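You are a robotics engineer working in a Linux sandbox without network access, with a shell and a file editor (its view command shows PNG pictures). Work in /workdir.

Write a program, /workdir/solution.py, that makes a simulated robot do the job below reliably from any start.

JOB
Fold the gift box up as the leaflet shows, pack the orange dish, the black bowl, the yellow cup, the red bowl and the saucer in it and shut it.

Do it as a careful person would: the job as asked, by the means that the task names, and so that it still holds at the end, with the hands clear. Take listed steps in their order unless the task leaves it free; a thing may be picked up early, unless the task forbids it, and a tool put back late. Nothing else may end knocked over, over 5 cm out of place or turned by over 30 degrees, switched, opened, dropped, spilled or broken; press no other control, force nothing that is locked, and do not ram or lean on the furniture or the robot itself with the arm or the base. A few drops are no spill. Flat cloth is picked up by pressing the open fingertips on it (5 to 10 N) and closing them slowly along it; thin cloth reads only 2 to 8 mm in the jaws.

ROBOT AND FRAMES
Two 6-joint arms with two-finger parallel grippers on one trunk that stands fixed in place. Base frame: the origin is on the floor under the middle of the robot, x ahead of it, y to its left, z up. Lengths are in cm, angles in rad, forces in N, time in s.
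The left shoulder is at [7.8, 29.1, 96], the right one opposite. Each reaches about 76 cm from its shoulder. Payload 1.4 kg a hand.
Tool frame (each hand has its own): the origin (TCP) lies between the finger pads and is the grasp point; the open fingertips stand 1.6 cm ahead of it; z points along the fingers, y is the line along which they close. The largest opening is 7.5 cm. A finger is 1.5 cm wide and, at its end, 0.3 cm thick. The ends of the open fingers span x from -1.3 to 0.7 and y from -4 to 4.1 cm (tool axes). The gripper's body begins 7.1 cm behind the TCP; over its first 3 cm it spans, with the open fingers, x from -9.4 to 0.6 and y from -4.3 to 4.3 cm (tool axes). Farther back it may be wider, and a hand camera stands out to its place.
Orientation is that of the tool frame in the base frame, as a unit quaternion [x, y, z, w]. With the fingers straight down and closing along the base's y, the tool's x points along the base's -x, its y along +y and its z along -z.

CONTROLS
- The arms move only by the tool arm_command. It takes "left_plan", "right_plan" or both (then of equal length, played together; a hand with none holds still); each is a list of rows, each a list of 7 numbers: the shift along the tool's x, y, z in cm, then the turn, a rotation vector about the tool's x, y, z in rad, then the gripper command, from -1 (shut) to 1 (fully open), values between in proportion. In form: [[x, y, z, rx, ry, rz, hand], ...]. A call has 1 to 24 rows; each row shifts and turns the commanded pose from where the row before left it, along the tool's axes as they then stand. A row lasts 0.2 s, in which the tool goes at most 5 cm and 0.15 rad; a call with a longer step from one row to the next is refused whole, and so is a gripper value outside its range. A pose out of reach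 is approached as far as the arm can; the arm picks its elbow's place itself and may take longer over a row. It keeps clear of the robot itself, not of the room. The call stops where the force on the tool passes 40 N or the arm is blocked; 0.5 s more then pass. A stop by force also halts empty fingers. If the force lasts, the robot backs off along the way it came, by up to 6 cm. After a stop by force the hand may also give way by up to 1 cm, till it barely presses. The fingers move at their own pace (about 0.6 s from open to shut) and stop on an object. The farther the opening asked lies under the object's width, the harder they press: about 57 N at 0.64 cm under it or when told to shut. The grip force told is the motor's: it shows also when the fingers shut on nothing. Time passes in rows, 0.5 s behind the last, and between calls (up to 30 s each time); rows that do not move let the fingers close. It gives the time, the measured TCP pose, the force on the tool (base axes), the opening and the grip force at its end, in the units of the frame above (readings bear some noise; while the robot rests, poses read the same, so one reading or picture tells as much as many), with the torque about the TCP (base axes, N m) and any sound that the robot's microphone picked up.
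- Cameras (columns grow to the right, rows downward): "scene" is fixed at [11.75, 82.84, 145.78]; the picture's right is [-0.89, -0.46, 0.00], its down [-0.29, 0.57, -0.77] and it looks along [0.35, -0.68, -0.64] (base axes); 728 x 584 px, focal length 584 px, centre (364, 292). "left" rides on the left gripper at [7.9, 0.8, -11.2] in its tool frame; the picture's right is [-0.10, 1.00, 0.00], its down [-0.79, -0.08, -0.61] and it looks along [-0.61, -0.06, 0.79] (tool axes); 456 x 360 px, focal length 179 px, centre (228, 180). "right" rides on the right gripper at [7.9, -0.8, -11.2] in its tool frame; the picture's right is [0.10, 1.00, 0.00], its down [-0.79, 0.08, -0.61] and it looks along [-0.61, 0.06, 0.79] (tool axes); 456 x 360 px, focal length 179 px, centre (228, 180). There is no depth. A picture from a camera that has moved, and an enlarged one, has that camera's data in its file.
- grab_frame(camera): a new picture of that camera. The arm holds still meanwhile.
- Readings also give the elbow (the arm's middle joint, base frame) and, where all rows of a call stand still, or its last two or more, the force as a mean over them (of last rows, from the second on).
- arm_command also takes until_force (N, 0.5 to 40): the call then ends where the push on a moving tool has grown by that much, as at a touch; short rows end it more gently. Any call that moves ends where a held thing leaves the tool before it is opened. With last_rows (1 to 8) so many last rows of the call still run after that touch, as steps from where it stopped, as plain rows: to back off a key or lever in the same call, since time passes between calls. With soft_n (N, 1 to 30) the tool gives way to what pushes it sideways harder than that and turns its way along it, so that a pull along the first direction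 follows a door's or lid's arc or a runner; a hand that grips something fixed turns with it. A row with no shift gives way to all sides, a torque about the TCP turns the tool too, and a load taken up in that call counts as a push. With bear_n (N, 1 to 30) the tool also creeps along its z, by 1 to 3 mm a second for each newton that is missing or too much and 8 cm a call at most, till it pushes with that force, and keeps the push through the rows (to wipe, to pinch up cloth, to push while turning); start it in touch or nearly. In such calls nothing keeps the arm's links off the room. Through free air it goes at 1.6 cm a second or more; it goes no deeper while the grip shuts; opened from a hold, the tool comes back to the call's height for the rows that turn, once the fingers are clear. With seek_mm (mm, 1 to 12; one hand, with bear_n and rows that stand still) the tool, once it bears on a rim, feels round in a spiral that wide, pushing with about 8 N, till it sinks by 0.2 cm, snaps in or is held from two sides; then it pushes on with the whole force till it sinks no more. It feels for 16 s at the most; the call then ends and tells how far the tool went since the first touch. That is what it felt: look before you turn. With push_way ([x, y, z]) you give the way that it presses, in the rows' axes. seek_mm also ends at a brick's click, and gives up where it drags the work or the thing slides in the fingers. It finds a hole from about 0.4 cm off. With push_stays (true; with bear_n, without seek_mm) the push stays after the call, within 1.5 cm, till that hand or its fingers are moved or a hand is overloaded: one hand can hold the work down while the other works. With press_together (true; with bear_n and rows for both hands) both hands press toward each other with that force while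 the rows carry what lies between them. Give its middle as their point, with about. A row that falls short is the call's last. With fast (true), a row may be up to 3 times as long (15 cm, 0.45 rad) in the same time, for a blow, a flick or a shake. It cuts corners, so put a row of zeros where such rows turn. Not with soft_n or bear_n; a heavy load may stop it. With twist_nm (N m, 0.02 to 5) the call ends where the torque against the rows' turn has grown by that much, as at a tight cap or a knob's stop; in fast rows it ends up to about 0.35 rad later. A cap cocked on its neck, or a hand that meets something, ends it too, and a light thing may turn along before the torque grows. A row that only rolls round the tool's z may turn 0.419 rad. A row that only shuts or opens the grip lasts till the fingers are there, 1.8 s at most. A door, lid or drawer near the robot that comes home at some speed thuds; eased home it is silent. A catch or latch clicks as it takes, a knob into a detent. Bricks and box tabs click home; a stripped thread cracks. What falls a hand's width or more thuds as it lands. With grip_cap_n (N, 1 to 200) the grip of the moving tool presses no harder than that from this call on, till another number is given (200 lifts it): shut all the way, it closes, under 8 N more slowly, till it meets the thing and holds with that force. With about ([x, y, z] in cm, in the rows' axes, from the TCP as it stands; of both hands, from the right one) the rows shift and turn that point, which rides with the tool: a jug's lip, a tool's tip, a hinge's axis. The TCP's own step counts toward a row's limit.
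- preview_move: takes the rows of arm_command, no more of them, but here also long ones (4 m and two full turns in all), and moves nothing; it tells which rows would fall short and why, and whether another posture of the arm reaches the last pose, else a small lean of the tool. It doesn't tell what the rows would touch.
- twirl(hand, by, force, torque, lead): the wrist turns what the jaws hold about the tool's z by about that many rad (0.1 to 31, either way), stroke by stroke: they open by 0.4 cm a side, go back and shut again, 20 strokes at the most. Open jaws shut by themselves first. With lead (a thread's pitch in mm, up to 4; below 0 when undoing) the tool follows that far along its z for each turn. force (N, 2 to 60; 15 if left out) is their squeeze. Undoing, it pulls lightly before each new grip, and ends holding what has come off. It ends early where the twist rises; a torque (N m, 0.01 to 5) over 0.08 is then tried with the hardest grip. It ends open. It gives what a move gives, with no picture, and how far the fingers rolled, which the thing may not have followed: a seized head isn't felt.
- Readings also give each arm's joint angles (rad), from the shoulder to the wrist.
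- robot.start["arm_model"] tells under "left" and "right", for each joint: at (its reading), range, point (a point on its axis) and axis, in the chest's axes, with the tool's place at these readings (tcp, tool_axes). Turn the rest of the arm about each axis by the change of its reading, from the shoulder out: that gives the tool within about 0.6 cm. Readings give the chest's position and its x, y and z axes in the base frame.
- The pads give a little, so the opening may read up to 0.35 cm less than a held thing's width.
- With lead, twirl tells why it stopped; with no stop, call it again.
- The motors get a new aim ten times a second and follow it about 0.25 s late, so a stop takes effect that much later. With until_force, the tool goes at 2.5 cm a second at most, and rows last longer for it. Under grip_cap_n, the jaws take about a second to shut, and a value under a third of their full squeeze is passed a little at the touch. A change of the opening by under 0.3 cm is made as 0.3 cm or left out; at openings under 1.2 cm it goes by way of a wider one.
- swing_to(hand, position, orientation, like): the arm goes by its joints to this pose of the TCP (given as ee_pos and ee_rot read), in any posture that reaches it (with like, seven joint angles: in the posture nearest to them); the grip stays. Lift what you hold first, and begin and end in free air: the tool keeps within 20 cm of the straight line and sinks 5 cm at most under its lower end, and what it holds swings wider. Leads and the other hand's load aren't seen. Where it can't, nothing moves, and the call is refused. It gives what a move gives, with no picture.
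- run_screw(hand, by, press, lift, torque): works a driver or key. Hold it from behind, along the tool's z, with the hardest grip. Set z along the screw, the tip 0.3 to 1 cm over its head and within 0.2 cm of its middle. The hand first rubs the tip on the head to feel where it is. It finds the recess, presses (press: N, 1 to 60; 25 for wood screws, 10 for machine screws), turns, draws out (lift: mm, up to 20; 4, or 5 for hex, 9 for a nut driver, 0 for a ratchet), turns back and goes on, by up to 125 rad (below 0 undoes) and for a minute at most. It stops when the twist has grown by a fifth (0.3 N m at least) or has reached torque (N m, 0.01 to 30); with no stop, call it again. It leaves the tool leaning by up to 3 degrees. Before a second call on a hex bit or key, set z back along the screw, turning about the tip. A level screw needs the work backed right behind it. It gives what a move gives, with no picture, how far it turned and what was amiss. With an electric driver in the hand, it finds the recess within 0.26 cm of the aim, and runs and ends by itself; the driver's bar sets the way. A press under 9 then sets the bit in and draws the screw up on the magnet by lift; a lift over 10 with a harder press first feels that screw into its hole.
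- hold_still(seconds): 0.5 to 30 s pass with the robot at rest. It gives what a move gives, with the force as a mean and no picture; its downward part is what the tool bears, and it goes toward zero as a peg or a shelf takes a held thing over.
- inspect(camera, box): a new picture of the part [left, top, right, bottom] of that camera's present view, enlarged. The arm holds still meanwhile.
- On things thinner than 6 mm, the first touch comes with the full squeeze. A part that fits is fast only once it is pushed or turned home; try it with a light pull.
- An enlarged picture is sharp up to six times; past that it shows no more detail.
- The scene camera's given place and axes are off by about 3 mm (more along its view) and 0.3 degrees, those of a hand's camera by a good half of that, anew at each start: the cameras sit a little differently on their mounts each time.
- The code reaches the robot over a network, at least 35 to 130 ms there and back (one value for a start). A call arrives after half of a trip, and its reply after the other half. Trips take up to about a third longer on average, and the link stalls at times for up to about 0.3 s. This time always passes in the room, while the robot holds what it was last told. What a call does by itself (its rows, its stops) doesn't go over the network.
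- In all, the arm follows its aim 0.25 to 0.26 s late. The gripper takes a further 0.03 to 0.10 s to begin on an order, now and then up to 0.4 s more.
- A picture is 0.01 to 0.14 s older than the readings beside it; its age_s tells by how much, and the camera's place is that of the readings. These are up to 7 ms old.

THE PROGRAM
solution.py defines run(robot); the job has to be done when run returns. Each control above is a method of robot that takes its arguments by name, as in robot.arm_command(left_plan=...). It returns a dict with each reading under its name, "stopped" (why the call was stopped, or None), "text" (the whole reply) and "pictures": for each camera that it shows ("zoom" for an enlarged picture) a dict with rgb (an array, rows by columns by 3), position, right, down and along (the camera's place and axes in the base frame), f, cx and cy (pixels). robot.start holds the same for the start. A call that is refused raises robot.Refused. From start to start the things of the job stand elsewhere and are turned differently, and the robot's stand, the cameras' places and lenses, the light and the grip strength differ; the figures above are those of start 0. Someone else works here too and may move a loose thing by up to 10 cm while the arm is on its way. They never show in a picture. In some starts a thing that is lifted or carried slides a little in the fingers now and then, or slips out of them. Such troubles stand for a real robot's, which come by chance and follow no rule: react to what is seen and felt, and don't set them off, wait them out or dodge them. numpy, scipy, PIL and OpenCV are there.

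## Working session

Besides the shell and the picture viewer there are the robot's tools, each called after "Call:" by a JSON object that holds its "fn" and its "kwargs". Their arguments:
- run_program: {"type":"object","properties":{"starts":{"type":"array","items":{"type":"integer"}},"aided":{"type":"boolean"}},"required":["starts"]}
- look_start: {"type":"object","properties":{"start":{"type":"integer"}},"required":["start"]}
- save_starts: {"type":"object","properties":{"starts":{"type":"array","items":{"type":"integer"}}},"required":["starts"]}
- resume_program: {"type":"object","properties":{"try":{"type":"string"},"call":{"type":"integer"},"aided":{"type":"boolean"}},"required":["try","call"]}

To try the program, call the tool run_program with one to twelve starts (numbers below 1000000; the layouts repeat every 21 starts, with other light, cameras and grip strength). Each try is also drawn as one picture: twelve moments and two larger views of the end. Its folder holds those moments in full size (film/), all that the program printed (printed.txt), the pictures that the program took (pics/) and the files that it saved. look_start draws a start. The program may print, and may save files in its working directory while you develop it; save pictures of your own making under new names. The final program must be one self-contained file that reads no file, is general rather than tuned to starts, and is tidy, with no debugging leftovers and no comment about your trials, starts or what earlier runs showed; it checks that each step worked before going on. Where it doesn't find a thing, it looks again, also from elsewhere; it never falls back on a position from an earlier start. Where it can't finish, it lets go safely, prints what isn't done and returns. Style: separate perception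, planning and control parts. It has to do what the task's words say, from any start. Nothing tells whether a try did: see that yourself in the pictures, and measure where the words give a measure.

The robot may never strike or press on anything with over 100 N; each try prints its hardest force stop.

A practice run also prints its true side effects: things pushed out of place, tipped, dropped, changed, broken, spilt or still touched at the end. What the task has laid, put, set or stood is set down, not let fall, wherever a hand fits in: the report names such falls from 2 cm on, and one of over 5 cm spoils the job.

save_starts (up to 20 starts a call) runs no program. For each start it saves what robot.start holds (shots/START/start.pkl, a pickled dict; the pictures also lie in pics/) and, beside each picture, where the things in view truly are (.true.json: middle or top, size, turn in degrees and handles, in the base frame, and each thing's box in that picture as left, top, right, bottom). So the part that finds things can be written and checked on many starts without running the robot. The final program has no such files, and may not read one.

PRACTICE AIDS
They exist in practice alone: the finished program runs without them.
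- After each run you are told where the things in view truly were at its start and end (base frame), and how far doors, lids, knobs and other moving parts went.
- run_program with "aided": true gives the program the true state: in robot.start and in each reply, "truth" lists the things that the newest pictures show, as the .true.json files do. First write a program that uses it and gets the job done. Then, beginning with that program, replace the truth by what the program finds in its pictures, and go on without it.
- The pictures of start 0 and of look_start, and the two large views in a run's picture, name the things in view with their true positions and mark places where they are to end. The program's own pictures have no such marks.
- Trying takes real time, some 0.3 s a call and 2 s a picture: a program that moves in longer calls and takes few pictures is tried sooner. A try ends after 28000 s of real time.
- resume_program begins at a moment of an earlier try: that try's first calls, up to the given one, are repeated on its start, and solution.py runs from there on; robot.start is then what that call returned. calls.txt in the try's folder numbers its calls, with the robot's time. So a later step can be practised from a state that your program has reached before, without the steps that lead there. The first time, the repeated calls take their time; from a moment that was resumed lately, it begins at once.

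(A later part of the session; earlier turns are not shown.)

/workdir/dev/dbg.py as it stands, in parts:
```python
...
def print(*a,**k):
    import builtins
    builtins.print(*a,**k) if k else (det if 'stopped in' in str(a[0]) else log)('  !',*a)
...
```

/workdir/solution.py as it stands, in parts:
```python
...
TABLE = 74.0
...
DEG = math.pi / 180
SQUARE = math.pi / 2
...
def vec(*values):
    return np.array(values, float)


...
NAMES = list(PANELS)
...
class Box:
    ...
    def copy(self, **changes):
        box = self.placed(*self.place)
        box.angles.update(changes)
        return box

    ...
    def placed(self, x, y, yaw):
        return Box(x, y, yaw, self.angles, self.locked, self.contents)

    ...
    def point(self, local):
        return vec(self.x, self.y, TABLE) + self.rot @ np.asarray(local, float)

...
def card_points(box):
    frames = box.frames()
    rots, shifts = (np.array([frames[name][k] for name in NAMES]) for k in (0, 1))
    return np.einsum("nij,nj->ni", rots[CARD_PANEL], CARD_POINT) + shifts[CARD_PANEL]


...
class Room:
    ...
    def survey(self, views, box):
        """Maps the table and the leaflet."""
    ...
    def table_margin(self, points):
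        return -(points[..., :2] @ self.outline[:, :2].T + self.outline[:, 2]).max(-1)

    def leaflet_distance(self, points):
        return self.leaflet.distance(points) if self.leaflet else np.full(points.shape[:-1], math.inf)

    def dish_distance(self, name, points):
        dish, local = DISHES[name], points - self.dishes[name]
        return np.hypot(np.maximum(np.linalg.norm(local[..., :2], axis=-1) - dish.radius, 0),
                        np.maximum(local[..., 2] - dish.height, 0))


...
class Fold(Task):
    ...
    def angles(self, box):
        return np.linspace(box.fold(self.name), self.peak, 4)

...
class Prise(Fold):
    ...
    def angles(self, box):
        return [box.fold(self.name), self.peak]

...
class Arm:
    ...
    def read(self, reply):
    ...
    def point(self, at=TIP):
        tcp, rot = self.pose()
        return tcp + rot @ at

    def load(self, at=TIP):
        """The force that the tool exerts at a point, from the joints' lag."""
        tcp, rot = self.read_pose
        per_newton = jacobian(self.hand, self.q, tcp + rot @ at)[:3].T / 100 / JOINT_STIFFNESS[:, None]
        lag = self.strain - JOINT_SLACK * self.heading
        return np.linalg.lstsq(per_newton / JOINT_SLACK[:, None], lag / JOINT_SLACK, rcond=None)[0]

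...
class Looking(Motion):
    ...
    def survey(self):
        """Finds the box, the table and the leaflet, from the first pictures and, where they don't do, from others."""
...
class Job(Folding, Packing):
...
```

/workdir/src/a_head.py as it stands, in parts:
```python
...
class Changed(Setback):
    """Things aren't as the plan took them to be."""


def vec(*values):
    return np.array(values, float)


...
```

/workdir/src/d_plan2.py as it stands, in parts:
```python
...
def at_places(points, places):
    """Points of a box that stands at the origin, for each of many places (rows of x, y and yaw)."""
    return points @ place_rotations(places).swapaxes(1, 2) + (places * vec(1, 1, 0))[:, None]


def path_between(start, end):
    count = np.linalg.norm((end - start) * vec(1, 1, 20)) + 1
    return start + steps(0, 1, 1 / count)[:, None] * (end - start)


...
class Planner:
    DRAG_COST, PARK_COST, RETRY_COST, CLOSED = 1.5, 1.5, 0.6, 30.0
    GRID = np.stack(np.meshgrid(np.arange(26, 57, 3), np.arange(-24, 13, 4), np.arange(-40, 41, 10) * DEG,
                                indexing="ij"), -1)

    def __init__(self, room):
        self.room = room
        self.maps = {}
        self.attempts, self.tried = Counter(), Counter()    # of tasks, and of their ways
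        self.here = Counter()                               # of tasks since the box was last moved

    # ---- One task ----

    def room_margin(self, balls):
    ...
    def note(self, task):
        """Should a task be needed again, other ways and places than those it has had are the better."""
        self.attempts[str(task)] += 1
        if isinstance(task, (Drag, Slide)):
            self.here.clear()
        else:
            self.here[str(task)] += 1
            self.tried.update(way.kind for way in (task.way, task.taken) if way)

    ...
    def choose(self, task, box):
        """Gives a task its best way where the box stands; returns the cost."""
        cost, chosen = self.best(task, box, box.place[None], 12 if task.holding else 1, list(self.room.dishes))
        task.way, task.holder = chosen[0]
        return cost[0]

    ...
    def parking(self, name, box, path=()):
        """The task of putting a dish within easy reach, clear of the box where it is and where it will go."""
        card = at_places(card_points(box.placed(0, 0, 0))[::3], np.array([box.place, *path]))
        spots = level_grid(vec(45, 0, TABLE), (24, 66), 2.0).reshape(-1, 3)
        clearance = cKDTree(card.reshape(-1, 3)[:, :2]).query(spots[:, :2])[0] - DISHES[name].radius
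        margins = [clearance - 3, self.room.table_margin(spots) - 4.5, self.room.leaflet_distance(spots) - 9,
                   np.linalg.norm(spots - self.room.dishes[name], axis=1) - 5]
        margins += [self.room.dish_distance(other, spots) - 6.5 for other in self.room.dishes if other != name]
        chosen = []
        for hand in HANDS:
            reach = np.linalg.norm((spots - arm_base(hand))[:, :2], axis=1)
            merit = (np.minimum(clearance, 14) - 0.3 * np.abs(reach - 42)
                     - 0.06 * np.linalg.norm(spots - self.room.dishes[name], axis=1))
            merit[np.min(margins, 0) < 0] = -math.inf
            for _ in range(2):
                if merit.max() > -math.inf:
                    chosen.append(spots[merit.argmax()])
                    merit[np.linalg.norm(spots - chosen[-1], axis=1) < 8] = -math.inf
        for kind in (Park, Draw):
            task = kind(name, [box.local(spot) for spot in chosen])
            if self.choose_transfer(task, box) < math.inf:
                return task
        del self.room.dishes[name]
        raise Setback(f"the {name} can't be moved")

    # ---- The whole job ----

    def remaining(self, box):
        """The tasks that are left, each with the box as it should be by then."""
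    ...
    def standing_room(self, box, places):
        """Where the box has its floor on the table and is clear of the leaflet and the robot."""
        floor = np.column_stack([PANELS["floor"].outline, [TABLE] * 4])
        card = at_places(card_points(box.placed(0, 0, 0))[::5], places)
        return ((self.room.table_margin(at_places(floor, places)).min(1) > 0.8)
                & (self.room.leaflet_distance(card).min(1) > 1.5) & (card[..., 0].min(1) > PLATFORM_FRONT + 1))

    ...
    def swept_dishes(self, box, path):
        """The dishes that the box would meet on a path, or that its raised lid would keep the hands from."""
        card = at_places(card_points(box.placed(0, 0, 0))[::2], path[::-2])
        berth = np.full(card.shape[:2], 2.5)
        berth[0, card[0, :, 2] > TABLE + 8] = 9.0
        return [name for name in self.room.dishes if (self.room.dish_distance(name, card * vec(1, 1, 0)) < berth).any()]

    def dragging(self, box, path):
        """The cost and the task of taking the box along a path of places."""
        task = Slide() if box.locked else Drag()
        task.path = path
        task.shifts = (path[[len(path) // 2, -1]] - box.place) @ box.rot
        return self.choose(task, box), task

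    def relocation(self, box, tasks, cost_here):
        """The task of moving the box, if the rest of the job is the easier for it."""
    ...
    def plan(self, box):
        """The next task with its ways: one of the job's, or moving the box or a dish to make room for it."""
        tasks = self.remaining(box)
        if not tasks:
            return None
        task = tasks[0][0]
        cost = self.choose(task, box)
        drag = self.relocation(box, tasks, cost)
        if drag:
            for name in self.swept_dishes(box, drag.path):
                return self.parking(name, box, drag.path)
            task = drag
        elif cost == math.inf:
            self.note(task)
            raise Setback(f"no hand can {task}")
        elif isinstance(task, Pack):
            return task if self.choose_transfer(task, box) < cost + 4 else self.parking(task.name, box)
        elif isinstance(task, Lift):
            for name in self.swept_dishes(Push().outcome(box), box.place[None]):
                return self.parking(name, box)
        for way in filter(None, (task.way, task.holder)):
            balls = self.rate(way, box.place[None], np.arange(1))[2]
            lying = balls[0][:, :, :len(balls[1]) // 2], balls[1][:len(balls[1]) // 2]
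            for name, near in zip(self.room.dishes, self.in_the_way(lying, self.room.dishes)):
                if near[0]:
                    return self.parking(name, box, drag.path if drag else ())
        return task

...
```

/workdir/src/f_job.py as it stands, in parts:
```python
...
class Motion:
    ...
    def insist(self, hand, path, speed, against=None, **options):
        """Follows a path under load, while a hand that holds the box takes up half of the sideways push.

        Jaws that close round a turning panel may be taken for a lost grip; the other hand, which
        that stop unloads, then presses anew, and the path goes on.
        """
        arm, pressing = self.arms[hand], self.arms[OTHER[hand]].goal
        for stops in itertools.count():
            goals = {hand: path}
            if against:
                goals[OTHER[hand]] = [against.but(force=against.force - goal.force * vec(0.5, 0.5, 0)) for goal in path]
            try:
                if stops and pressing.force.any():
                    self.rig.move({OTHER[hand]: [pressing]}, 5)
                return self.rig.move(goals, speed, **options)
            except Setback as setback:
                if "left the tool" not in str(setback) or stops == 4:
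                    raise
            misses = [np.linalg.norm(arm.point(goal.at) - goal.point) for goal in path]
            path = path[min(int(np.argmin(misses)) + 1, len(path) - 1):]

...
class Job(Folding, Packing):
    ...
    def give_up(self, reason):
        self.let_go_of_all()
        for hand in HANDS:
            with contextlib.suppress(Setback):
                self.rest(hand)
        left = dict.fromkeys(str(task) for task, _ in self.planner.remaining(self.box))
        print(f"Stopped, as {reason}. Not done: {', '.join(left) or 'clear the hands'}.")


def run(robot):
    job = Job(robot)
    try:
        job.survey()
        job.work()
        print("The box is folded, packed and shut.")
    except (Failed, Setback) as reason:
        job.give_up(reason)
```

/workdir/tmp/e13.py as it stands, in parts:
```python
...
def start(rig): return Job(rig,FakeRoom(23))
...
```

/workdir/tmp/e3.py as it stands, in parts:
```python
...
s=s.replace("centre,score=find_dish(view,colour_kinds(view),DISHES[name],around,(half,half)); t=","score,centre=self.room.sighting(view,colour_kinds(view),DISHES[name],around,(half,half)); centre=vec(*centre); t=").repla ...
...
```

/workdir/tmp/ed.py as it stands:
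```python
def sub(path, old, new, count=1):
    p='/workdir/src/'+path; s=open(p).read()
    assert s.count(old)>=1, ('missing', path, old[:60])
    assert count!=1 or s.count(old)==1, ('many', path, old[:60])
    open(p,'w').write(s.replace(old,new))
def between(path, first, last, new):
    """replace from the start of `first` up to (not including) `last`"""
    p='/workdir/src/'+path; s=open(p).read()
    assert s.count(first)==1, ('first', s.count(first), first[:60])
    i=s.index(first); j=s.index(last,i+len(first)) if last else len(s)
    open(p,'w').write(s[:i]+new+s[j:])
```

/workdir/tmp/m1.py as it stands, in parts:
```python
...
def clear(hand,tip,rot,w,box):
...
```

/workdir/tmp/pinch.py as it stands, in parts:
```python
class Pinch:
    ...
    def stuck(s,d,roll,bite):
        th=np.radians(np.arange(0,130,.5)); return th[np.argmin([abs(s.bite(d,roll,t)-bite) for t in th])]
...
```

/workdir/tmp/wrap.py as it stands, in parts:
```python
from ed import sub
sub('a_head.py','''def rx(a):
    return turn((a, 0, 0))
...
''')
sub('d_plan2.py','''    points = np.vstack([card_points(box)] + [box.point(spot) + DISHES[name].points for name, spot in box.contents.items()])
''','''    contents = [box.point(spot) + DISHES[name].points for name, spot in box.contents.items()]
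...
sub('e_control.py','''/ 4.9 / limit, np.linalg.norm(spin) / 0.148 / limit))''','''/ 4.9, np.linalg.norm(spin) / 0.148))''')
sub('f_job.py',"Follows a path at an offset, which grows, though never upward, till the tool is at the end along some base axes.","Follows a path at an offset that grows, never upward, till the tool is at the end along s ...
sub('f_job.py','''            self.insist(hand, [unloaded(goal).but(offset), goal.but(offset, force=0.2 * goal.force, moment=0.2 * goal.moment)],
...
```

```bash
cd /workdir && cp -r src src_bak12 && cat > tmp/e1.py <<'E'
from ed import sub
f='d_plan2.py'
sub(f,'''    DRAG_COST, PARK_COST, RETRY_COST, CLOSED = 1.5, 1.5, 0.6, 30.0
''','''    DRAG_COST, PARK_COST, RETRY_COST, CLOSED = 1.5, 1.5, 0.6, 30.0
    SLIP = 9.0          # how far the box may slide while it is worked on, with a margin
''')
sub(f,'''        self.here = Counter()                               # of tasks since the box was last moved
''','''        self.here = Counter()                               # of tasks since the box was last moved
        self.stuck = Counter()                              # of plans since then that found no grip on a dish
        self.freed = None                                   # the dish that the box has been moved away from
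''')
sub(f,'''            self.here.clear()
''','''            self.here.clear()
            self.stuck.clear()
''')
sub(f,'''        margins = [clearance - 3, self.room.table_margin(spots) - 4.5, self.room.leaflet_distance(spots) - 9,
                   np.linalg.norm(spots - self.room.dishes[name], axis=1) - 5]
''','''        to_edge = self.room.table_margin(spots)
        margins = [clearance - 3, to_edge - 4.5, clearance + to_edge - self.SLIP - 2,
                   self.room.leaflet_distance(spots) - 9, np.linalg.norm(spots - self.room.dishes[name], axis=1) - 5]
''')
sub(f,'''        """The task of putting a dish within easy reach, clear of the box where it is and where it will go."""
''','''        """The task of putting a dish within easy reach, clear of the box where it is and where it will go.

        If no hand can grip it, it is looked for anew, and then the box is taken away from it.
        """
''')
sub(f,'''                return task
        del self.room.dishes[name]
''','''                return task
        self.stuck[name] += 1
        if self.stuck[name] > 1 and (task := self.making_room(name, box)):
            self.freed = name
            return task
        del self.room.dishes[name]
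''')
sub(f,'''    def dragging(self, box, path):
''','''    def gaps_to(self, name, box, places):
        """How far a dish stands from the box at each of some places."""
        card = at_places(card_points(box.placed(0, 0, 0))[::3], np.array(places))
        return self.room.dish_distance(name, card * vec(1, 1, 0)).min(1)

    def endangered_dishes(self, box, path):
        """The dishes that the box could push off the table, where it is or where it will go."""
        return [name for name, centre in self.room.dishes.items() if not self.stuck[name]
                and self.room.table_margin(centre) + self.gaps_to(name, box, [box.place, *path]).min() < self.SLIP]

    def making_room(self, name, box):
        """The task of taking the box away from a dish close beside it; None if there is no way."""
        places = self.GRID.reshape(-1, 3)
        gap, gaps = self.gaps_to(name, box, [box.place])[0], self.gaps_to(name, box, places)
        costs = np.linalg.norm((places - box.place) * vec(1, 1, 20), axis=1) - 3 * np.minimum(gaps, 12)
        open_places = np.flatnonzero((np.minimum(gaps, 15) > gap + 3) & self.standing_room(box, places))
        for k in sorted(open_places, key=costs.__getitem__)[:40]:
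            path = path_between(box.place, places[k])
            if self.gaps_to(name, box, path).min() > gap - 0.3 and set(self.swept_dishes(box, path)) <= {name}:
                cost, task = self.dragging(box, path)
                if cost < math.inf:
                    return task
        return None

    def dragging(self, box, path):
''')
sub(f,'''        task = tasks[0][0]
        cost = self.choose(task, box)
        drag = self.relocation(box, tasks, cost)
        if drag:
            for name in self.swept_dishes(box, drag.path):
                return self.parking(name, box, drag.path)
''','''        task, freed, self.freed = tasks[0][0], self.freed, None
        cost = self.choose(task, box)
        drag = self.relocation(box, tasks, cost)
        path = drag.path if drag else ()
        if freed in self.room.dishes:
            return self.parking(freed, box, path)
        if not isinstance(task, Pack):
            for name in self.endangered_dishes(box, path):
                return self.parking(name, box, path)
        if drag:
            for name in self.swept_dishes(box, path):
                return self.parking(name, box, path)
''')
sub(f,'''return self.parking(name, box, drag.path if drag else ())''','''return self.parking(name, box, path)''')
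E
cd tmp && python3 e1.py && cd .. && cat src/[a-y]_*.py > solution.py && python3 -m py_compile solution.py && cat > tmp/cm2.py <<'E'
import pickle,sys,time
exec(open('/workdir/solution.py').read())
np.set_printoptions(precision=1,suppress=True,linewidth=200)
class R:
    Refused=KeyError
    def __init__(s,n): s.start=pickle.load(open(f'/workdir/shots/{n}/start.pkl','rb'))
for n in map(int,sys.argv[1:]):
    job=Job(R(n))
    try: job.survey()
    except Exception as e: print(n,'needs moves',type(e).__name__); continue
    pl,box=job.planner,job.box
    print(n,(box.place*vec(1,1,57.3)).round(),[(k[0],c[:2].round(),round(float(job.room.table_margin(c)),1),round(float(pl.gaps_to(k,box,[box.place])[0]),1)) for k,c in job.room.dishes.items() if job.room.table_margin(c)<9],pl.endangered_dishes(box,()),flush=True)
E
(OMP_NUM_THREADS=1 python3 tmp/cm2.py $(seq 0 10) > tmp/a.txt & OMP_NUM_THREADS=1 python3 tmp/cm2.py $(seq 11 20) 100 > tmp/b.txt; wait); cat tmp/a.txt tmp/b.txt | sed 's/array//g'
```

```text
0 [51.  5.  8.] [('b', ([ 36., -19.]), 4.3, 7.2)] []
1 [47.  8. -1.] [('s', ([29., 41.]), 6.4, 5.5)] []
2 [ 40.  -3. -11.] [('y', ([ 23., -25.]), 4.5, 6.5)] []
3 [51. -5.  5.] [('y', ([ 31., -14.]), 3.0, 5.8), ('r', ([33., 16.]), 4.9, 2.1)] ['yellow cup', 'red bowl']
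4 [ 45.  -3. -14.] [('s', ([35., 34.]), 6.8, 6.2)] []
5 [29. -4. 22.] [] []
6 [ 50. -12.   6.] [('r', ([29.,  8.]), 1.3, 4.3)] ['red bowl']
7 [ 48. -10. -12.] [('o', ([ 39., -42.]), 6.9, 11.7)] []
8 [48.  4. 33.] [('y', ([ 35., -19.]), 7.2, 8.2)] []
9 [44. -7. 13.] [('b', ([ 35., -36.]), 6.2, 8.9)] []
10 [ 40. -16.   5.] [('b', ([ 30., -39.]), 7.8, 3.3)] []
11 [52. -9. 19.] [] []
12 [29. -5. -2.] [] []
13 [47. -9. 11.] [('b', ([ 31., -29.]), 8.0, 5.9), ('r', ([31., 31.]), 8.2, 5.3)] []
14 [ 48. -17. -15.] [] []
15 [49. -5.  8.] [] []
16 [ 42. -15.  -4.] [('o', ([ 28., -41.]), 5.6, 6.1), ('r', ([24.,  6.]), 1.2, 5.1)] ['red bowl']
17 [ 50.  -9. -17.] [('b', ([ 34., -27.]), 5.5, 2.3), ('y', ([ 36., -46.]), 8.0, 17.2)] ['black bowl']
18 [52.  3. 25.] [] []
19 [ 45.  -2. -13.] [('b', ([ 34., -37.]), 6.0, 15.3)] []
20 [ 47. -17.  -2.] [('b', ([ 35., -36.]), 6.8, 1.8), ('r', ([36., 29.]), 8.4, 11.3)] ['black bowl']
100 [ 42. -15.  -4.] [('o', ([ 29., -41.]), 5.5, 6.3), ('r', ([24.,  6.]), 1.0, 5.0)] ['red bowl']
```

```bash
cd /workdir && sed -i 's/    SLIP = 9.0          # how far/    SLIP = 7.5          # how far/' src/d_plan2.py && cat src/[a-y]_*.py > solution.py && cat > tmp/cm3.py <<'E'
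import pickle,sys,time
exec(open('/workdir/solution.py').read())
np.set_printoptions(precision=1,suppress=True,linewidth=200)
class R:
    Refused=KeyError
    def __init__(s,n): s.start=pickle.load(open(f'/workdir/shots/{n}/start.pkl','rb'))
job=Job(R(100)); job.survey()
flat=job.box.copy(); d0=dict(job.room.dishes)
b=job.box.copy()
for n in NAMES[1:]:
    if n not in('lid','back wall','flap','near wing','far wing'): b.angles[n]=SQUARE
b.locked=True
up=flat.copy(**{'near side':83*DEG,'far side':84*DEG,'inner wall':16*DEG})
cases=[(flat,(42,-15,-4),(24,6)),(up,(35,-10,-19),(23,5)),(up,(34,-8,-10),(22,3)),(b,(38,-4,0),(22,3))]
for shape,place,dish in cases[int(sys.argv[1])::2]:
    pl=job.planner=Planner(job.room); job.room.dishes=dict(d0)
    box=shape.placed(place[0],place[1],place[2]*DEG); at=vec(*dish,TABLE)
    print('case',place,dish)
    for k in range(7):
        job.room.dishes.setdefault('red bowl',at)
        if k==0: job.room.dishes['red bowl']=at
        t0=time.time()
        try: t=pl.plan(box)
        except Setback as e: print('  ',e,round(time.time()-t0)); continue
        pl.note(t)
        if isinstance(t,(Drag,Slide)): box=box.placed(*t.path[-1]); print('  ',t,box.place*vec(1,1,57.3),round(time.time()-t0))
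        elif isinstance(t,(Park,Draw)) and not isinstance(t,Pack): job.room.dishes[t.name]=box.point(t.way.style[0]); print('  ',t,job.room.dishes[t.name],round(time.time()-t0))
        else: print('  ',t); break
E
(OMP_NUM_THREADS=1 python3 tmp/cm3.py 0 > tmp/a.txt 2>&1 & OMP_NUM_THREADS=1 python3 tmp/cm3.py 1 > tmp/b.txt 2>&1; wait); cat tmp/a.txt tmp/b.txt
```

```text
case (42, -15, -4) (24, 6)
   park the red bowl [ 39. -56.  74.] 38
   prise the near side
case (34, -8, -10) (22, 3)
   the red bowl can't be moved 34
   drag the box [38. -4.  0.] 2
   the red bowl can't be moved 3
   swing the near front ear
case (35, -10, -19) (23, 5)
   park the red bowl [ 39. -56.  74.] 36
   drag the box [38. -4.  0.] 5
   swing the near front ear
case (38, -4, 0) (22, 3)
   the red bowl can't be moved 14
   prise the near wing
```

```bash
cd /workdir && python3 - <<'E'
s=open('tmp/cm3.py').read()
s=s.replace("cases=[(flat,(42,-15,-4),(24,6)),(up,(35,-10,-19),(23,5)),(up,(34,-8,-10),(22,3)),(b,(38,-4,0),(22,3))]",
"""o=b.copy(**{'back wall':46*DEG,'lid':8*DEG,'flap':75*DEG,'near wing':98*DEG,'far wing':98*DEG}); o.contents={'orange dish':vec(-3.6,4.6,.3),'black bowl':vec(3.6,-4,.3),'yellow cup':vec(-3.6,-4,.3)}
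w=b.copy(**{'flap':75*DEG,'near wing':98*DEG,'far wing':98*DEG})
cases=[(o,(38,-4,0),(22,3)),(up,(33,-6,0),(22,0)),(w,(35,-4,0),(22,3)),(o,(35,-4,0),(23,-3))]""")
s=s.replace("job.room.dishes=dict(d0)","job.room.dishes={k:v for k,v in d0.items() if k not in shape.contents}")
open('tmp/cm4.py','w').write(s)
E
(OMP_NUM_THREADS=1 python3 tmp/cm4.py 0 > tmp/a.txt 2>&1 & OMP_NUM_THREADS=1 python3 tmp/cm4.py 1 > tmp/b.txt 2>&1; wait); cat tmp/a.txt tmp/b.txt
```

```text
case (38, -4, 0) (22, 3)
   the red bowl can't be moved 6
   slide the box [ 44.  -8. -10.] 3
   draw the red bowl [ 47. -34.  74.] 2
   pack the red bowl
case (35, -4, 0) (22, 3)
   the red bowl can't be moved 10
   slide the box [38.  0.  0.] 1
   the red bowl can't be moved 2
   park the saucer [43. 50. 74.] 1
   lift the back wall
case (33, -6, 0) (22, 0)
   the red bowl can't be moved 36
   swing the near front ear
case (35, -4, 0) (23, -3)
   the red bowl can't be moved 5
   slide the box [47. -8.  0.] 3
   park the red bowl [47. 32. 74.] 2
   slide the box [38. -4.  0.] 1
   pack the red bowl
```

```bash
cd /workdir && cat > tmp/e2.py <<'E'
from ed import sub
sub('a_head.py','''    """Things aren't as the plan took them to be."""

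''','''    """Things aren't as the plan took them to be."""


MISHAPS = Setback, ValueError, cv2.error        # the last two: a computation on a useless picture or pose

''')
f='f_job.py'
sub(f,'''        except Setback as setback:
            print(f"{task}: {setback}")''','''        except MISHAPS as setback:
            print(f"{task}: {setback}")''')
sub(f,'''            except Setback as setback:
                print(setback)''','''            except MISHAPS as setback:
                print(setback)''')
sub(f,'''    except (Failed, Setback) as reason:''','''    except (Failed, *MISHAPS) as reason:''')
sub(f,'''            with contextlib.suppress(Setback):''','''            with contextlib.suppress(*MISHAPS):''')
E
cd tmp && python3 e2.py && cd .. && cat src/[a-y]_*.py > solution.py && python3 -m py_compile solution.py && awk 'length>120' solution.py | wc -l && python3 -c "import solution; print(solution.MISHAPS)" && sed -n 22,45p solution.py
```

```text
0
(<class 'solution.Setback'>, <class 'ValueError'>, <class 'cv2.error'>)
DEG = math.pi / 180
SQUARE = math.pi / 2


class Failed(Exception):
    """The job can't be finished."""


class Setback(Exception):
    """A step has gone wrong and has to be planned anew."""


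class Changed(Setback):
    """Things aren't as the plan took them to be."""


MISHAPS = Setback, ValueError, cv2.error        # the last two: a computation on a useless picture or pose


def vec(*values):
    return np.array(values, float)


def unit(v):
```

Call:
{"fn": "run_program", "kwargs": {"starts": [112,113,114,115,116,117,118,119,120,121,129,132], "aided": false}}

```text
start 112: the program ran to its end; ended at 1841 s after 762 calls; force stops 0; side effects: none; picture: runs/092_start112/film.png
truly, at the start (base frame, cm): gift box middle [47.8, -10.0, 74.1], turned -12.0 degrees; orange dish middle [39.1, -42.6, 74.9], turned -115.0 degrees; gift box inside top [47.9, -9.9, 74.3], turned -12.0 degrees; black bowl middle [55.9, -36.4, 75.0], turned 75.0 degrees; yellow cup middle [67.1, -33.5, 75.1], turned -34.0 degrees; red bowl middle [43.3, 27.8, 75.0], turned -89.0 degrees; saucer middle [57.6, 35.1, 74.8], turned 13.0 degrees; gift box left back ear middle [39.7, 3.1, 74.1], turned to 0.0 degrees (shut 90.0, open 0.0); gift box left lid wing middle [43.1, 13.8, 74.1], turned to 0.0 degrees (shut 90.0, open 0.0); gift box left side middle [37.4, -7.8, 74.1], turned to -0.0 degrees (shut 90.0, open 0.0); gift box back wall middle [50.2, 0.9, 74.1], turned to -0.0 degrees (shut 90.0, open 0.0); gift box lid middle [52.4, 11.4, 74.1], turned to 0.0 degrees (shut 90.0, open 0.0); gift box lid flap middle [54.6, 21.4, 74.1], turned to 0.0 degrees (shut 90.0, open 0.0); gift box left front ear middle [35.0, -18.8, 74.1], turned to -0.0 degrees (shut 90.0, open 0.0); gift box right lid wing middle [62.0, 9.7, 74.1], turned to 0.0 degrees (shut 90.0, open 0.0); gift box right back ear middle [60.6, -1.4, 74.1], turned to 0.0 degrees (shut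 90.0, open 0.0)
truly, at the end (base frame, cm): gift box middle [46.5, -0.4, 74.1], turned -1.0 degrees; gift box inside top [46.5, -0.3, 74.3], turned -1.0 degrees; gift box wall top middle [46.3, -8.8, 79.3], turned to 82.8 degrees (shut 90.0, open 0.0)
truly, parts that move: gift box left back ear turns from 90 (shut) to 0 (open) degrees: 0 at the start, -10.1 to 146.4 on the way, 89.5 at the end; gift box left lid wing turns from 90 (shut) to 0 (open) degrees: 0 at the start, 0 to 159.3 on the way, 94 at the end; gift box left side turns from 90 (shut) to 0 (open) degrees: -0 at the start, -0 to 141 on the way, 89.6 at the end; gift box back wall turns from 90 (shut) to 0 (open) degrees: -0 at the start, -1.7 to 88.9 on the way, 88.9 at the end; gift box lid turns from 90 (shut) to 0 (open) degrees: 0 at the start, -1.2 to 93.9 on the way, 92.3 at the end; gift box lid flap turns from 90 (shut) to 0 (open) degrees: 0 at the start, 0 to 130.9 on the way, 87.4 at the end; gift box left front ear turns from 90 (shut) to 0 (open) degrees: -0 at the start, -9.9 to 147.5 on the way, 89.6 at the end; gift box right lid wing turns from 90 (shut) to 0 (open) degrees: 0 at the start, 0 to 165.4 on the way, 97.8 at the end
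pack the black bowl: the black bowl isn't where it was
The box is folded, packed and shut.

start 113: the program ran to its end; ended at 1430 s after 625 calls; force stops 0; side effects: none; picture: runs/092_start113/film.png
truly, at the start (base frame, cm): gift box middle [47.9, 3.6, 74.1], turned 33.0 degrees; orange dish middle [68.1, -32.1, 74.9], turned 121.0 degrees; gift box inside top [47.8, 3.7, 74.3], turned 33.0 degrees; black bowl middle [45.6, -24.2, 75.0], turned -145.0 degrees; yellow cup middle [35.0, -19.4, 75.1], turned -64.0 degrees; red bowl middle [52.1, 50.8, 75.0], turned 72.0 degrees; saucer middle [54.7, 30.7, 74.8], turned 99.0 degrees; gift box lid flap middle [30.4, 30.5, 74.1], turned to 0.0 degrees (shut 90.0, open 0.0); gift box right lid wing middle [43.9, 27.5, 74.1], turned to 0.0 degrees (shut 90.0, open 0.0); gift box lid middle [35.9, 21.9, 74.1], turned to 0.0 degrees (shut 90.0, open 0.0); gift box left lid wing middle [27.7, 16.9, 74.1], turned to 0.0 degrees (shut 90.0, open 0.0); gift box left front ear middle [45.1, -11.7, 74.1], turned to -0.0 degrees (shut 90.0, open 0.0)
truly, at the end (base frame, cm): gift box middle [44.5, -0.6, 74.1], turned 1.0 degrees; orange dish middle [48.1, -5.5, 75.2], turned 108.0 degrees; gift box inside top [44.5, -0.4, 74.3], turned 1.0 degrees; black bowl middle [40.4, 3.6, 75.3], turned 165.0 degrees; yellow cup middle [41.0, -6.0, 75.4], turned -34.0 degrees; red bowl middle [48.4, 4.3, 75.3], turned 13.0 degrees; saucer middle [44.3, -1.0, 75.1], turned -35.0 degrees; gift box wall top middle [44.6, -8.9, 79.3], turned to 87.4 degrees (shut 90.0, open 0.0); gift box left back ear middle [39.0, 7.7, 76.7], turned to 89.4 degrees (shut 90.0, open 0.0)
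truly, parts that move: gift box lid flap turns from 90 (shut) to 0 (open) degrees: 0 at the start, 0 to 129 on the way, 87.6 at the end; gift box right lid wing turns from 90 (shut) to 0 (open) degrees: 0 at the start, 0 to 166.6 on the way, 98.6 at the end; gift box lid turns from 90 (shut) to 0 (open) degrees: 0 at the start, -0.9 to 92 on the way, 92 at the end; gift box left lid wing turns from 90 (shut) to 0 (open) degrees: 0 at the start, 0 to 164.7 on the way, 97.3 at the end; gift box left front ear turns from 90 (shut) to 0 (open) degrees: -0 at the start, -27.8 to 147.8 on the way, 89.6 at the end; gift box left back ear turns from 90 (shut) to 0 (open) degrees: 0 at the start, -27.8 to 145.9 on the way, 89.4 at the end; gift box left side turns from 90 (shut) to 0 (open) degrees: 0 at the start, 0 to 148.1 on the way, 89.6 at the end; gift box back wall turns from 90 (shut) to 0 (open) degrees: -0 at the start, -1.8 to 90.6 on the way, 90.6 at the end
park the yellow cup: the yellow cup isn't where it was
The box is folded, packed and shut.

start 114: the program ran to its end; ended at 1553 s after 659 calls; force stops 0; side effects: none; picture: runs/092_start114/film.png
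truly, at the start (base frame, cm): gift box middle [43.9, -7.2, 74.1], turned 12.0 degrees; orange dish middle [53.6, -37.1, 74.9], turned -129.0 degrees; gift box inside top [43.9, -7.0, 74.3], turned 12.0 degrees; black bowl middle [34.3, -36.7, 75.0], turned 159.0 degrees; yellow cup middle [57.1, -29.7, 75.1], turned -83.0 degrees; red bowl middle [39.4, 33.4, 75.0], turned -132.0 degrees; saucer middle [40.1, 48.9, 74.8], turned -29.0 degrees; gift box left front ear middle [35.9, -20.5, 74.1], turned to -0.0 degrees (shut 90.0, open 0.0); gift box left side middle [33.5, -9.5, 74.1], turned to -0.0 degrees (shut 90.0, open 0.0); gift box front wall middle [46.4, -18.2, 74.1], turned to -0.0 degrees (shut 90.0, open 0.0); gift box wall top middle [47.0, -21.0, 74.1], turned to -0.0 degrees (shut 90.0, open 0.0); gift box inner wall middle [47.6, -23.8, 74.1], turned to -0.0 degrees (shut 90.0, open 0.0); gift box left lid wing middle [29.7, 12.4, 74.1], turned to 0.0 degrees (shut 90.0, open 0.0); gift box left back ear middle [31.1, 1.4, 74.1], turned to 0.0 degrees (shut 90.0, open 0.0); gift box lid middle [39.2, 14.2, 74.1], turned to 0.0 degrees (shut 90.0, open 0.0); gift box right front ear middle [56.8, -15.9, 74.1], turned to -0.0 degrees (shut 90.0, open 0.0)
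truly, at the end (base frame, cm): gift box middle [40.6, -2.6, 74.1], turned 1.0 degrees; orange dish middle [36.5, 2.2, 75.2], turned 126.0 degrees; gift box inside top [40.6, -2.4, 74.3], turned 1.0 degrees; black bowl middle [44.5, -6.8, 75.3], turned -65.0 degrees; yellow cup middle [37.1, -6.3, 75.4], turned -144.0 degrees; red bowl middle [44.8, 2.7, 75.3], turned 61.0 degrees; saucer middle [40.6, -1.9, 75.1], turned -118.0 degrees; gift box left front ear middle [35.5, -11.1, 76.7], turned to 89.6 degrees (shut 90.0, open 0.0); gift box wall top middle [40.8, -11.0, 79.3], turned to 84.7 degrees (shut 90.0, open 0.0); gift box front wall middle [40.8, -11.3, 76.7], turned to 89.5 degrees (shut 90.0, open 0.0); gift box inner wall middle [40.8, -10.6, 76.8], turned to 94.5 degrees (shut 90.0, open 0.0); gift box lid flap middle [40.8, -10.1, 77.3], turned to 87.6 degrees (shut 90.0, open 0.0); gift box right front ear middle [46.0, -10.8, 76.7], turned to 89.6 degrees (shut 90.0, open 0.0)
truly, parts that move: gift box left front ear turns from 90 (shut) to 0 (open) degrees: -0 at the start, -18.5 to 146.6 on the way, 89.6 at the end; gift box left side turns from 90 (shut) to 0 (open) degrees: -0 at the start, -0 to 144.6 on the way, 89.6 at the end; gift box front wall turns from 90 (shut) to 0 (open) degrees: -0 at the start, -0.7 to 90.5 on the way, 89.5 at the end; gift box wall top turns from 90 (shut) to 0 (open) degrees: -0 at the start, -0 to 102.7 on the way, 84.7 at the end; gift box inner wall turns from 90 (shut) to 0 (open) degrees: -0 at the start, -3.1 to 110.4 on the way, 94.5 at the end; gift box left lid wing turns from 90 (shut) to 0 (open) degrees: 0 at the start, 0 to 167.5 on the way, 98.7 at the end; gift box left back ear turns from 90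 (shut) to 0 (open) degrees: 0 at the start, -18.8 to 146.9 on the way, 86.7 at the end; gift box lid turns from 90 (shut) to 0 (open) degrees: 0 at the start, -1.1 to 92.5 on the way, 92 at the end
The box is folded, packed and shut.

start 115: the program ran to its end; ended at 1703 s after 727 calls; force stops 0; side effects: none; picture: runs/092_start115/film.png
truly, at the start (base frame, cm): gift box middle [40.1, -16.2, 74.1], turned 5.0 degrees; orange dish middle [41.8, -42.2, 74.9], turned -41.0 degrees; gift box inside top [40.1, -16.0, 74.3], turned 5.0 degrees; black bowl middle [30.1, -39.9, 75.0], turned -173.0 degrees; yellow cup middle [54.6, -53.0, 75.1], turned 9.0 degrees; red bowl middle [59.4, 13.5, 75.0], turned -95.0 degrees; saucer middle [48.7, 35.3, 74.8], turned -85.0 degrees; gift box lid flap middle [37.4, 15.9, 74.1], turned to 0.0 degrees (shut 90.0, open 0.0); gift box left lid wing middle [28.6, 5.2, 74.1], turned to 0.0 degrees (shut 90.0, open 0.0); gift box inner wall middle [41.5, -33.1, 74.1], turned to -0.0 degrees (shut 90.0, open 0.0); gift box left front ear middle [30.4, -28.3, 74.1], turned to -0.0 degrees (shut 90.0, open 0.0); gift box lid middle [38.3, 5.7, 74.1], turned to 0.0 degrees (shut 90.0, open 0.0); gift box wall top middle [41.3, -30.3, 74.1], turned to -0.0 degrees (shut 90.0, open 0.0); gift box right lid wing middle [47.9, 6.8, 74.1], turned to 0.0 degrees (shut 90.0, open 0.0); gift box front wall middle [41.0, -27.4, 74.1], turned to -0.0 degrees (shut 90.0, open 0.0)
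truly, at the end (base frame, cm): gift box middle [37.5, -5.1, 74.1], turned 16.0 degrees; orange dish middle [35.2, -10.3, 75.2], turned -73.0 degrees; gift box inside top [37.5, -5.0, 74.3], turned 16.0 degrees; black bowl middle [33.3, -0.2, 75.3], turned 112.0 degrees; yellow cup middle [41.8, -7.7, 75.4], turned -61.0 degrees; saucer middle [37.8, -4.6, 75.1], turned -180.0 degrees; gift box wall top middle [39.9, -13.1, 79.3], turned to 87.4 degrees (shut 90.0, open 0.0); gift box front wall middle [40.0, -13.4, 76.7], turned to 89.4 degrees (shut 90.0, open 0.0); gift box inner wall middle [39.8, -12.8, 76.8], turned to 91.8 degrees (shut 90.0, open 0.0); gift box lid flap middle [39.6, -12.3, 76.6], turned to 85.4 degrees (shut 90.0, open 0.0); gift box left side middle [29.7, -7.4, 76.7], turned to 89.6 degrees (shut 90.0, open 0.0); gift box left lid wing middle [30.1, -6.9, 77.0], turned to 93.1 degrees (shut 90.0, open 0.0)
truly, parts that move: gift box lid flap turns from 90 (shut) to 0 (open) degrees: 0 at the start, 0 to 132 on the way, 85.4 at the end; gift box left lid wing turns from 90 (shut) to 0 (open) degrees: 0 at the start, 0 to 158.3 on the way, 93.1 at the end; gift box inner wall turns from 90 (shut) to 0 (open) degrees: -0 at the start, -0.1 to 101.8 on the way, 91.8 at the end; gift box left front ear turns from 90 (shut) to 0 (open) degrees: -0 at the start, -6.6 to 147.4 on the way, 89.6 at the end; gift box lid turns from 90 (shut) to 0 (open) degrees: 0 at the start, -16.5 to 94.3 on the way, 94.3 at the end; gift box wall top turns from 90 (shut) to 0 (open) degrees: -0 at the start, -0 to 96.8 on the way, 87.4 at the end; gift box right lid wing turns from 90 (shut) to 0 (open) degrees: 0 at the start, 0 to 167.7 on the way, 96.6 at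 the end; gift box front wall turns from 90 (shut) to 0 (open) degrees: -0 at the start, -0.3 to 90.5 on the way, 89.4 at the end
pack the orange dish: the orange dish can't be seen from close by
pack the orange dish: the orange dish isn't where it was
The box is folded, packed and shut.

start 116: the program ran to its end; ended at 2272 s after 989 calls; force stops 2, the hardest at 40 N; side effects: none; picture: runs/092_start116/film.png
truly, at the start (base frame, cm): gift box middle [51.8, -9.2, 74.1], turned 19.0 degrees; orange dish middle [48.4, -34.7, 74.9], turned 5.0 degrees; gift box inside top [51.7, -9.0, 74.3], turned 19.0 degrees; black bowl middle [72.3, -36.2, 75.0], turned 138.0 degrees; yellow cup middle [60.5, -34.8, 75.1], turned 158.0 degrees; red bowl middle [57.8, 27.0, 75.0], turned 52.0 degrees; saucer middle [75.0, 30.9, 74.8], turned 150.0 degrees; gift box left lid wing middle [35.5, 8.8, 74.1], turned to 0.0 degrees (shut 90.0, open 0.0); gift box lid middle [44.8, 11.6, 74.1], turned to 0.0 degrees (shut 90.0, open 0.0); gift box left back ear middle [38.1, -2.0, 74.1], turned to 0.0 degrees (shut 90.0, open 0.0); gift box lid flap middle [41.5, 21.3, 74.1], turned to 0.0 degrees (shut 90.0, open 0.0); gift box back wall middle [48.2, 1.5, 74.1], turned to -0.0 degrees (shut 90.0, open 0.0); gift box right lid wing middle [53.9, 15.0, 74.1], turned to 0.0 degrees (shut 90.0, open 0.0); gift box left side middle [41.6, -12.6, 74.1], turned to -0.0 degrees (shut 90.0, open 0.0); gift box right back ear middle [58.4, 4.9, 74.1], turned to 0.0 degrees (shut 90.0, open 0.0); gift box right side middle [62.0, -5.7, 74.1], turned to -0.0 degrees (shut 90.0, open 0.0)
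truly, at the end (base frame, cm): gift box middle [47.4, -0.3, 74.1], turned 9.0 degrees; orange dish middle [44.4, -4.8, 75.2], turned 50.0 degrees; gift box inside top [47.3, -0.1, 74.3], turned 9.0 degrees; black bowl middle [42.9, 3.8, 75.3], turned 84.0 degrees; yellow cup middle [51.3, -3.4, 75.4], turned -127.0 degrees; red bowl middle [50.0, 5.6, 75.3], turned -80.0 degrees; saucer middle [82.5, 29.6, 74.8], turned 82.0 degrees; gift box lid flap middle [43.3, 24.4, 89.0], turned to 73.7 degrees (shut 90.0, open 0.0); gift box left lid wing middle [36.9, 16.6, 83.9], turned to 92.8 degrees (shut 90.0, open 0.0); gift box lid middle [44.3, 18.7, 82.1], turned to -0.6 degrees (shut 90.0, open 0.0); gift box right lid wing middle [51.7, 19.0, 83.9], turned to 97.8 degrees (shut 90.0, open 0.0)
truly, parts that move: gift box left lid wing turns from 90 (shut) to 0 (open) degrees: 0 at the start, 0 to 157.2 on the way, 92.8 at the end; gift box lid turns from 90 (shut) to 0 (open) degrees: 0 at the start, -0.9 to 11 on the way, -0.6 at the end; gift box left back ear turns from 90 (shut) to 0 (open) degrees: 0 at the start, -17.6 to 148.1 on the way, 87 at the end; gift box lid flap turns from 90 (shut) to 0 (open) degrees: 0 at the start, 0 to 130.8 on the way, 73.7 at the end; gift box back wall turns from 90 (shut) to 0 (open) degrees: -0 at the start, -1.7 to 37.3 on the way, 37.3 at the end; gift box right lid wing turns from 90 (shut) to 0 (open) degrees: 0 at the start, 0 to 165 on the way, 97.8 at the end; gift box left side turns from 90 (shut) to 0 (open) degrees: -0 at the start, -0 to 144.1 on the way, 89 at the end; gift box right back ear turns from 90 (shut) to 0 (open) degrees: 0 at the start, -13 to 146.3 on the way, 86.9 at the end
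prise the near wing: stopped in row 2 (left hand): the force on the tool passed its limit at 40 N (the readings are from after the stop); the commanded pose is now the measured one
draw the saucer: the saucer isn't in the hand
draw the saucer: the saucer isn't in the hand
draw the saucer: stopped in row 3 (left hand): the force on the tool passed its limit at 40 N (the readings are from after the stop); the commanded pose is now the measured one
draw the saucer: the saucer isn't in the hand
the saucer can't be moved
the saucer can't be moved
the saucer can't be moved
the saucer can't be moved
the saucer can't be moved
the saucer can't be moved
Stopped, as the saucer can't be moved. Not done: pack the saucer, shut the lid.

start 117: the program ran to its end; ended at 1400 s after 602 calls; force stops 0; side effects: none; picture: runs/092_start117/film.png
truly, at the start (base frame, cm): gift box middle [29.0, -5.3, 74.1], turned -2.0 degrees; orange dish middle [53.2, -29.3, 74.9], turned 68.0 degrees; gift box inside top [29.0, -5.2, 74.3], turned -2.0 degrees; black bowl middle [50.5, -42.7, 75.0], turned -93.0 degrees; yellow cup middle [29.2, -35.4, 75.1], turned -56.0 degrees; red bowl middle [24.3, 41.3, 75.0], turned -146.0 degrees; saucer middle [43.3, 30.5, 74.8], turned -75.0 degrees; gift box back wall middle [29.3, 5.9, 74.1], turned to -0.0 degrees (shut 90.0, open 0.0); gift box lid middle [29.7, 16.6, 74.1], turned to 0.0 degrees (shut 90.0, open 0.0); gift box right back ear middle [40.0, 5.5, 74.1], turned to 0.0 degrees (shut 90.0, open 0.0); gift box right lid wing middle [39.4, 16.6, 74.1], turned to 0.0 degrees (shut 90.0, open 0.0); gift box left back ear middle [18.6, 6.2, 74.1], turned to 0.0 degrees (shut 90.0, open 0.0); gift box left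 lid wing middle [20.0, 17.2, 74.1], turned to 0.0 degrees (shut 90.0, open 0.0); gift box lid flap middle [30.0, 26.8, 74.1], turned to 0.0 degrees (shut 90.0, open 0.0); gift box right side middle [39.7, -5.7, 74.1], turned to -0.0 degrees (shut 90.0, open 0.0); gift box left side middle [18.3, -5.0, 74.1], turned to -0.0 degrees (shut 90.0, open 0.0)
truly, at the end (base frame, cm): gift box middle [32.4, -6.9, 74.1], turned -8.0 degrees; orange dish middle [26.8, -8.0, 75.2], turned -40.0 degrees; gift box inside top [32.4, -6.7, 74.3], turned -8.0 degrees; black bowl middle [36.0, -13.1, 75.3], turned 6.0 degrees; yellow cup middle [28.0, -12.2, 75.4], turned -40.0 degrees; red bowl middle [37.1, -8.7, 75.3], turned 145.0 degrees; saucer middle [32.2, -10.2, 75.1], turned -157.0 degrees; gift box lid flap middle [34.9, 11.8, 93.2], turned to 70.5 degrees (shut 90.0, open 0.0); gift box wall top middle [31.2, -15.2, 79.2], turned to 91.5 degrees (shut 90.0, open 0.0); gift box front wall middle [31.2, -15.5, 76.7], turned to 89.4 degrees (shut 90.0, open 0.0); gift box inner wall middle [31.3, -14.8, 76.7], turned to 87.7 degrees (shut 90.0, open 0.0); gift box left front ear middle [26.0, -14.4, 76.7], turned to 89.6 degrees (shut 90.0, open 0.0); gift box left lid wing middle [26.9, 8.9, 85.7], turned to 95.1 degrees (shut 90.0, open 0.0); gift box lid middle [34.6, 9.5, 84.5], turned to 24.8 degrees (shut 90.0, open 0.0); gift box right lid wing middle [41.7, 6.9, 85.7], turned to 97.9 degrees (shut 90.0, open 0.0); gift box left side middle [24.2, -5.8, 76.7], turned to 89.4 degrees (shut 90.0, open 0.0)
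truly, parts that move: gift box back wall turns from 90 (shut) to 0 (open) degrees: -0 at the start, -2.9 to 90.6 on the way, 90.6 at the end; gift box lid turns from 90 (shut) to 0 (open) degrees: 0 at the start, -1.1 to 57.2 on the way, 24.8 at the end; gift box right back ear turns from 90 (shut) to 0 (open) degrees: 0 at the start, -10.9 to 145.2 on the way, 85.6 at the end; gift box right lid wing turns from 90 (shut) to 0 (open) degrees: 0 at the start, 0 to 165.4 on the way, 97.9 at the end; gift box left back ear turns from 90 (shut) to 0 (open) degrees: 0 at the start, -17.2 to 149.5 on the way, 88.2 at the end; gift box left lid wing turns from 90 (shut) to 0 (open) degrees: 0 at the start, 0 to 161.2 on the way, 95.1 at the end; gift box lid flap turns from 90 (shut) to 0 (open) degrees: 0 at the start, 0 to 121.2 on the way, 70.5 at the end; gift box right side turns from 90 (shut) to 0 (open) degrees: -0 at the start, -0 to 141.3 on the way, 89.4 at the end
The box is folded, packed and shut.

start 118: the program ran to its end; ended at 1569 s after 690 calls; force stops 0; side effects: none; picture: runs/092_start118/film.png
truly, at the start (base frame, cm): gift box middle [46.7, -8.6, 74.1], turned 11.0 degrees; orange dish middle [40.8, -37.9, 74.9], turned -76.0 degrees; gift box inside top [46.6, -8.4, 74.3], turned 11.0 degrees; black bowl middle [31.0, -29.6, 75.0], turned 138.0 degrees; yellow cup middle [72.0, -30.0, 75.1], turned 108.0 degrees; red bowl middle [31.2, 30.7, 75.0], turned 173.0 degrees; saucer middle [65.3, 42.0, 74.8], turned -60.0 degrees; gift box left lid wing middle [32.9, 11.4, 74.1], turned to 0.0 degrees (shut 90.0, open 0.0); gift box left back ear middle [34.0, 0.3, 74.1], turned to 0.0 degrees (shut 90.0, open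 0.0); gift box lid middle [42.5, 13.0, 74.1], turned to 0.0 degrees (shut 90.0, open 0.0); gift box back wall middle [44.5, 2.5, 74.1], turned to -0.0 degrees (shut 90.0, open 0.0); gift box lid flap middle [40.5, 23.0, 74.1], turned to 0.0 degrees (shut 90.0, open 0.0); gift box left side middle [36.2, -10.6, 74.1], turned to -0.0 degrees (shut 90.0, open 0.0); gift box left front ear middle [38.3, -21.7, 74.1], turned to -0.0 degrees (shut 90.0, open 0.0); gift box right lid wing middle [51.9, 15.1, 74.1], turned to 0.0 degrees (shut 90.0, open 0.0); gift box right back ear middle [55.0, 4.5, 74.1], turned to 0.0 degrees (shut 90.0, open 0.0)
truly, at the end (base frame, cm): gift box middle [37.8, -4.7, 74.1], turned -10.0 degrees; orange dish middle [34.7, 0.7, 75.2], turned -123.0 degrees; gift box inside top [37.8, -4.5, 74.3], turned -10.0 degrees; black bowl middle [40.6, -8.6, 75.3], turned -92.0 degrees; yellow cup middle [77.2, -27.5, 75.1], turned 170.0 degrees; red bowl middle [31.2, 30.7, 75.0], turned 173.0 degrees; saucer middle [65.3, 42.0, 74.8], turned -60.0 degrees; gift box lid flap middle [42.0, 20.0, 88.9], turned to 75.9 degrees (shut 90.0, open 0.0); gift box left lid wing middle [33.7, 14.7, 83.8], turned to 102.7 degrees (shut 90.0, open 0.0); gift box lid middle [41.0, 14.3, 82.1], turned to -0.3 degrees (shut 90.0, open 0.0); gift box wall top middle [36.3, -12.9, 79.3], turned to 86.7 degrees (shut 90.0, open 0.0); gift box front wall middle [36.3, -13.2, 76.7], turned to 89.4 degrees (shut 90.0, open 0.0); gift box inner wall middle [36.4, -12.5, 76.8], turned to 92.5 degrees (shut 90.0, open 0.0); gift box right lid wing middle [48.3, 12.2, 83.9], turned to 95.8 degrees (shut 90.0, open 0.0)
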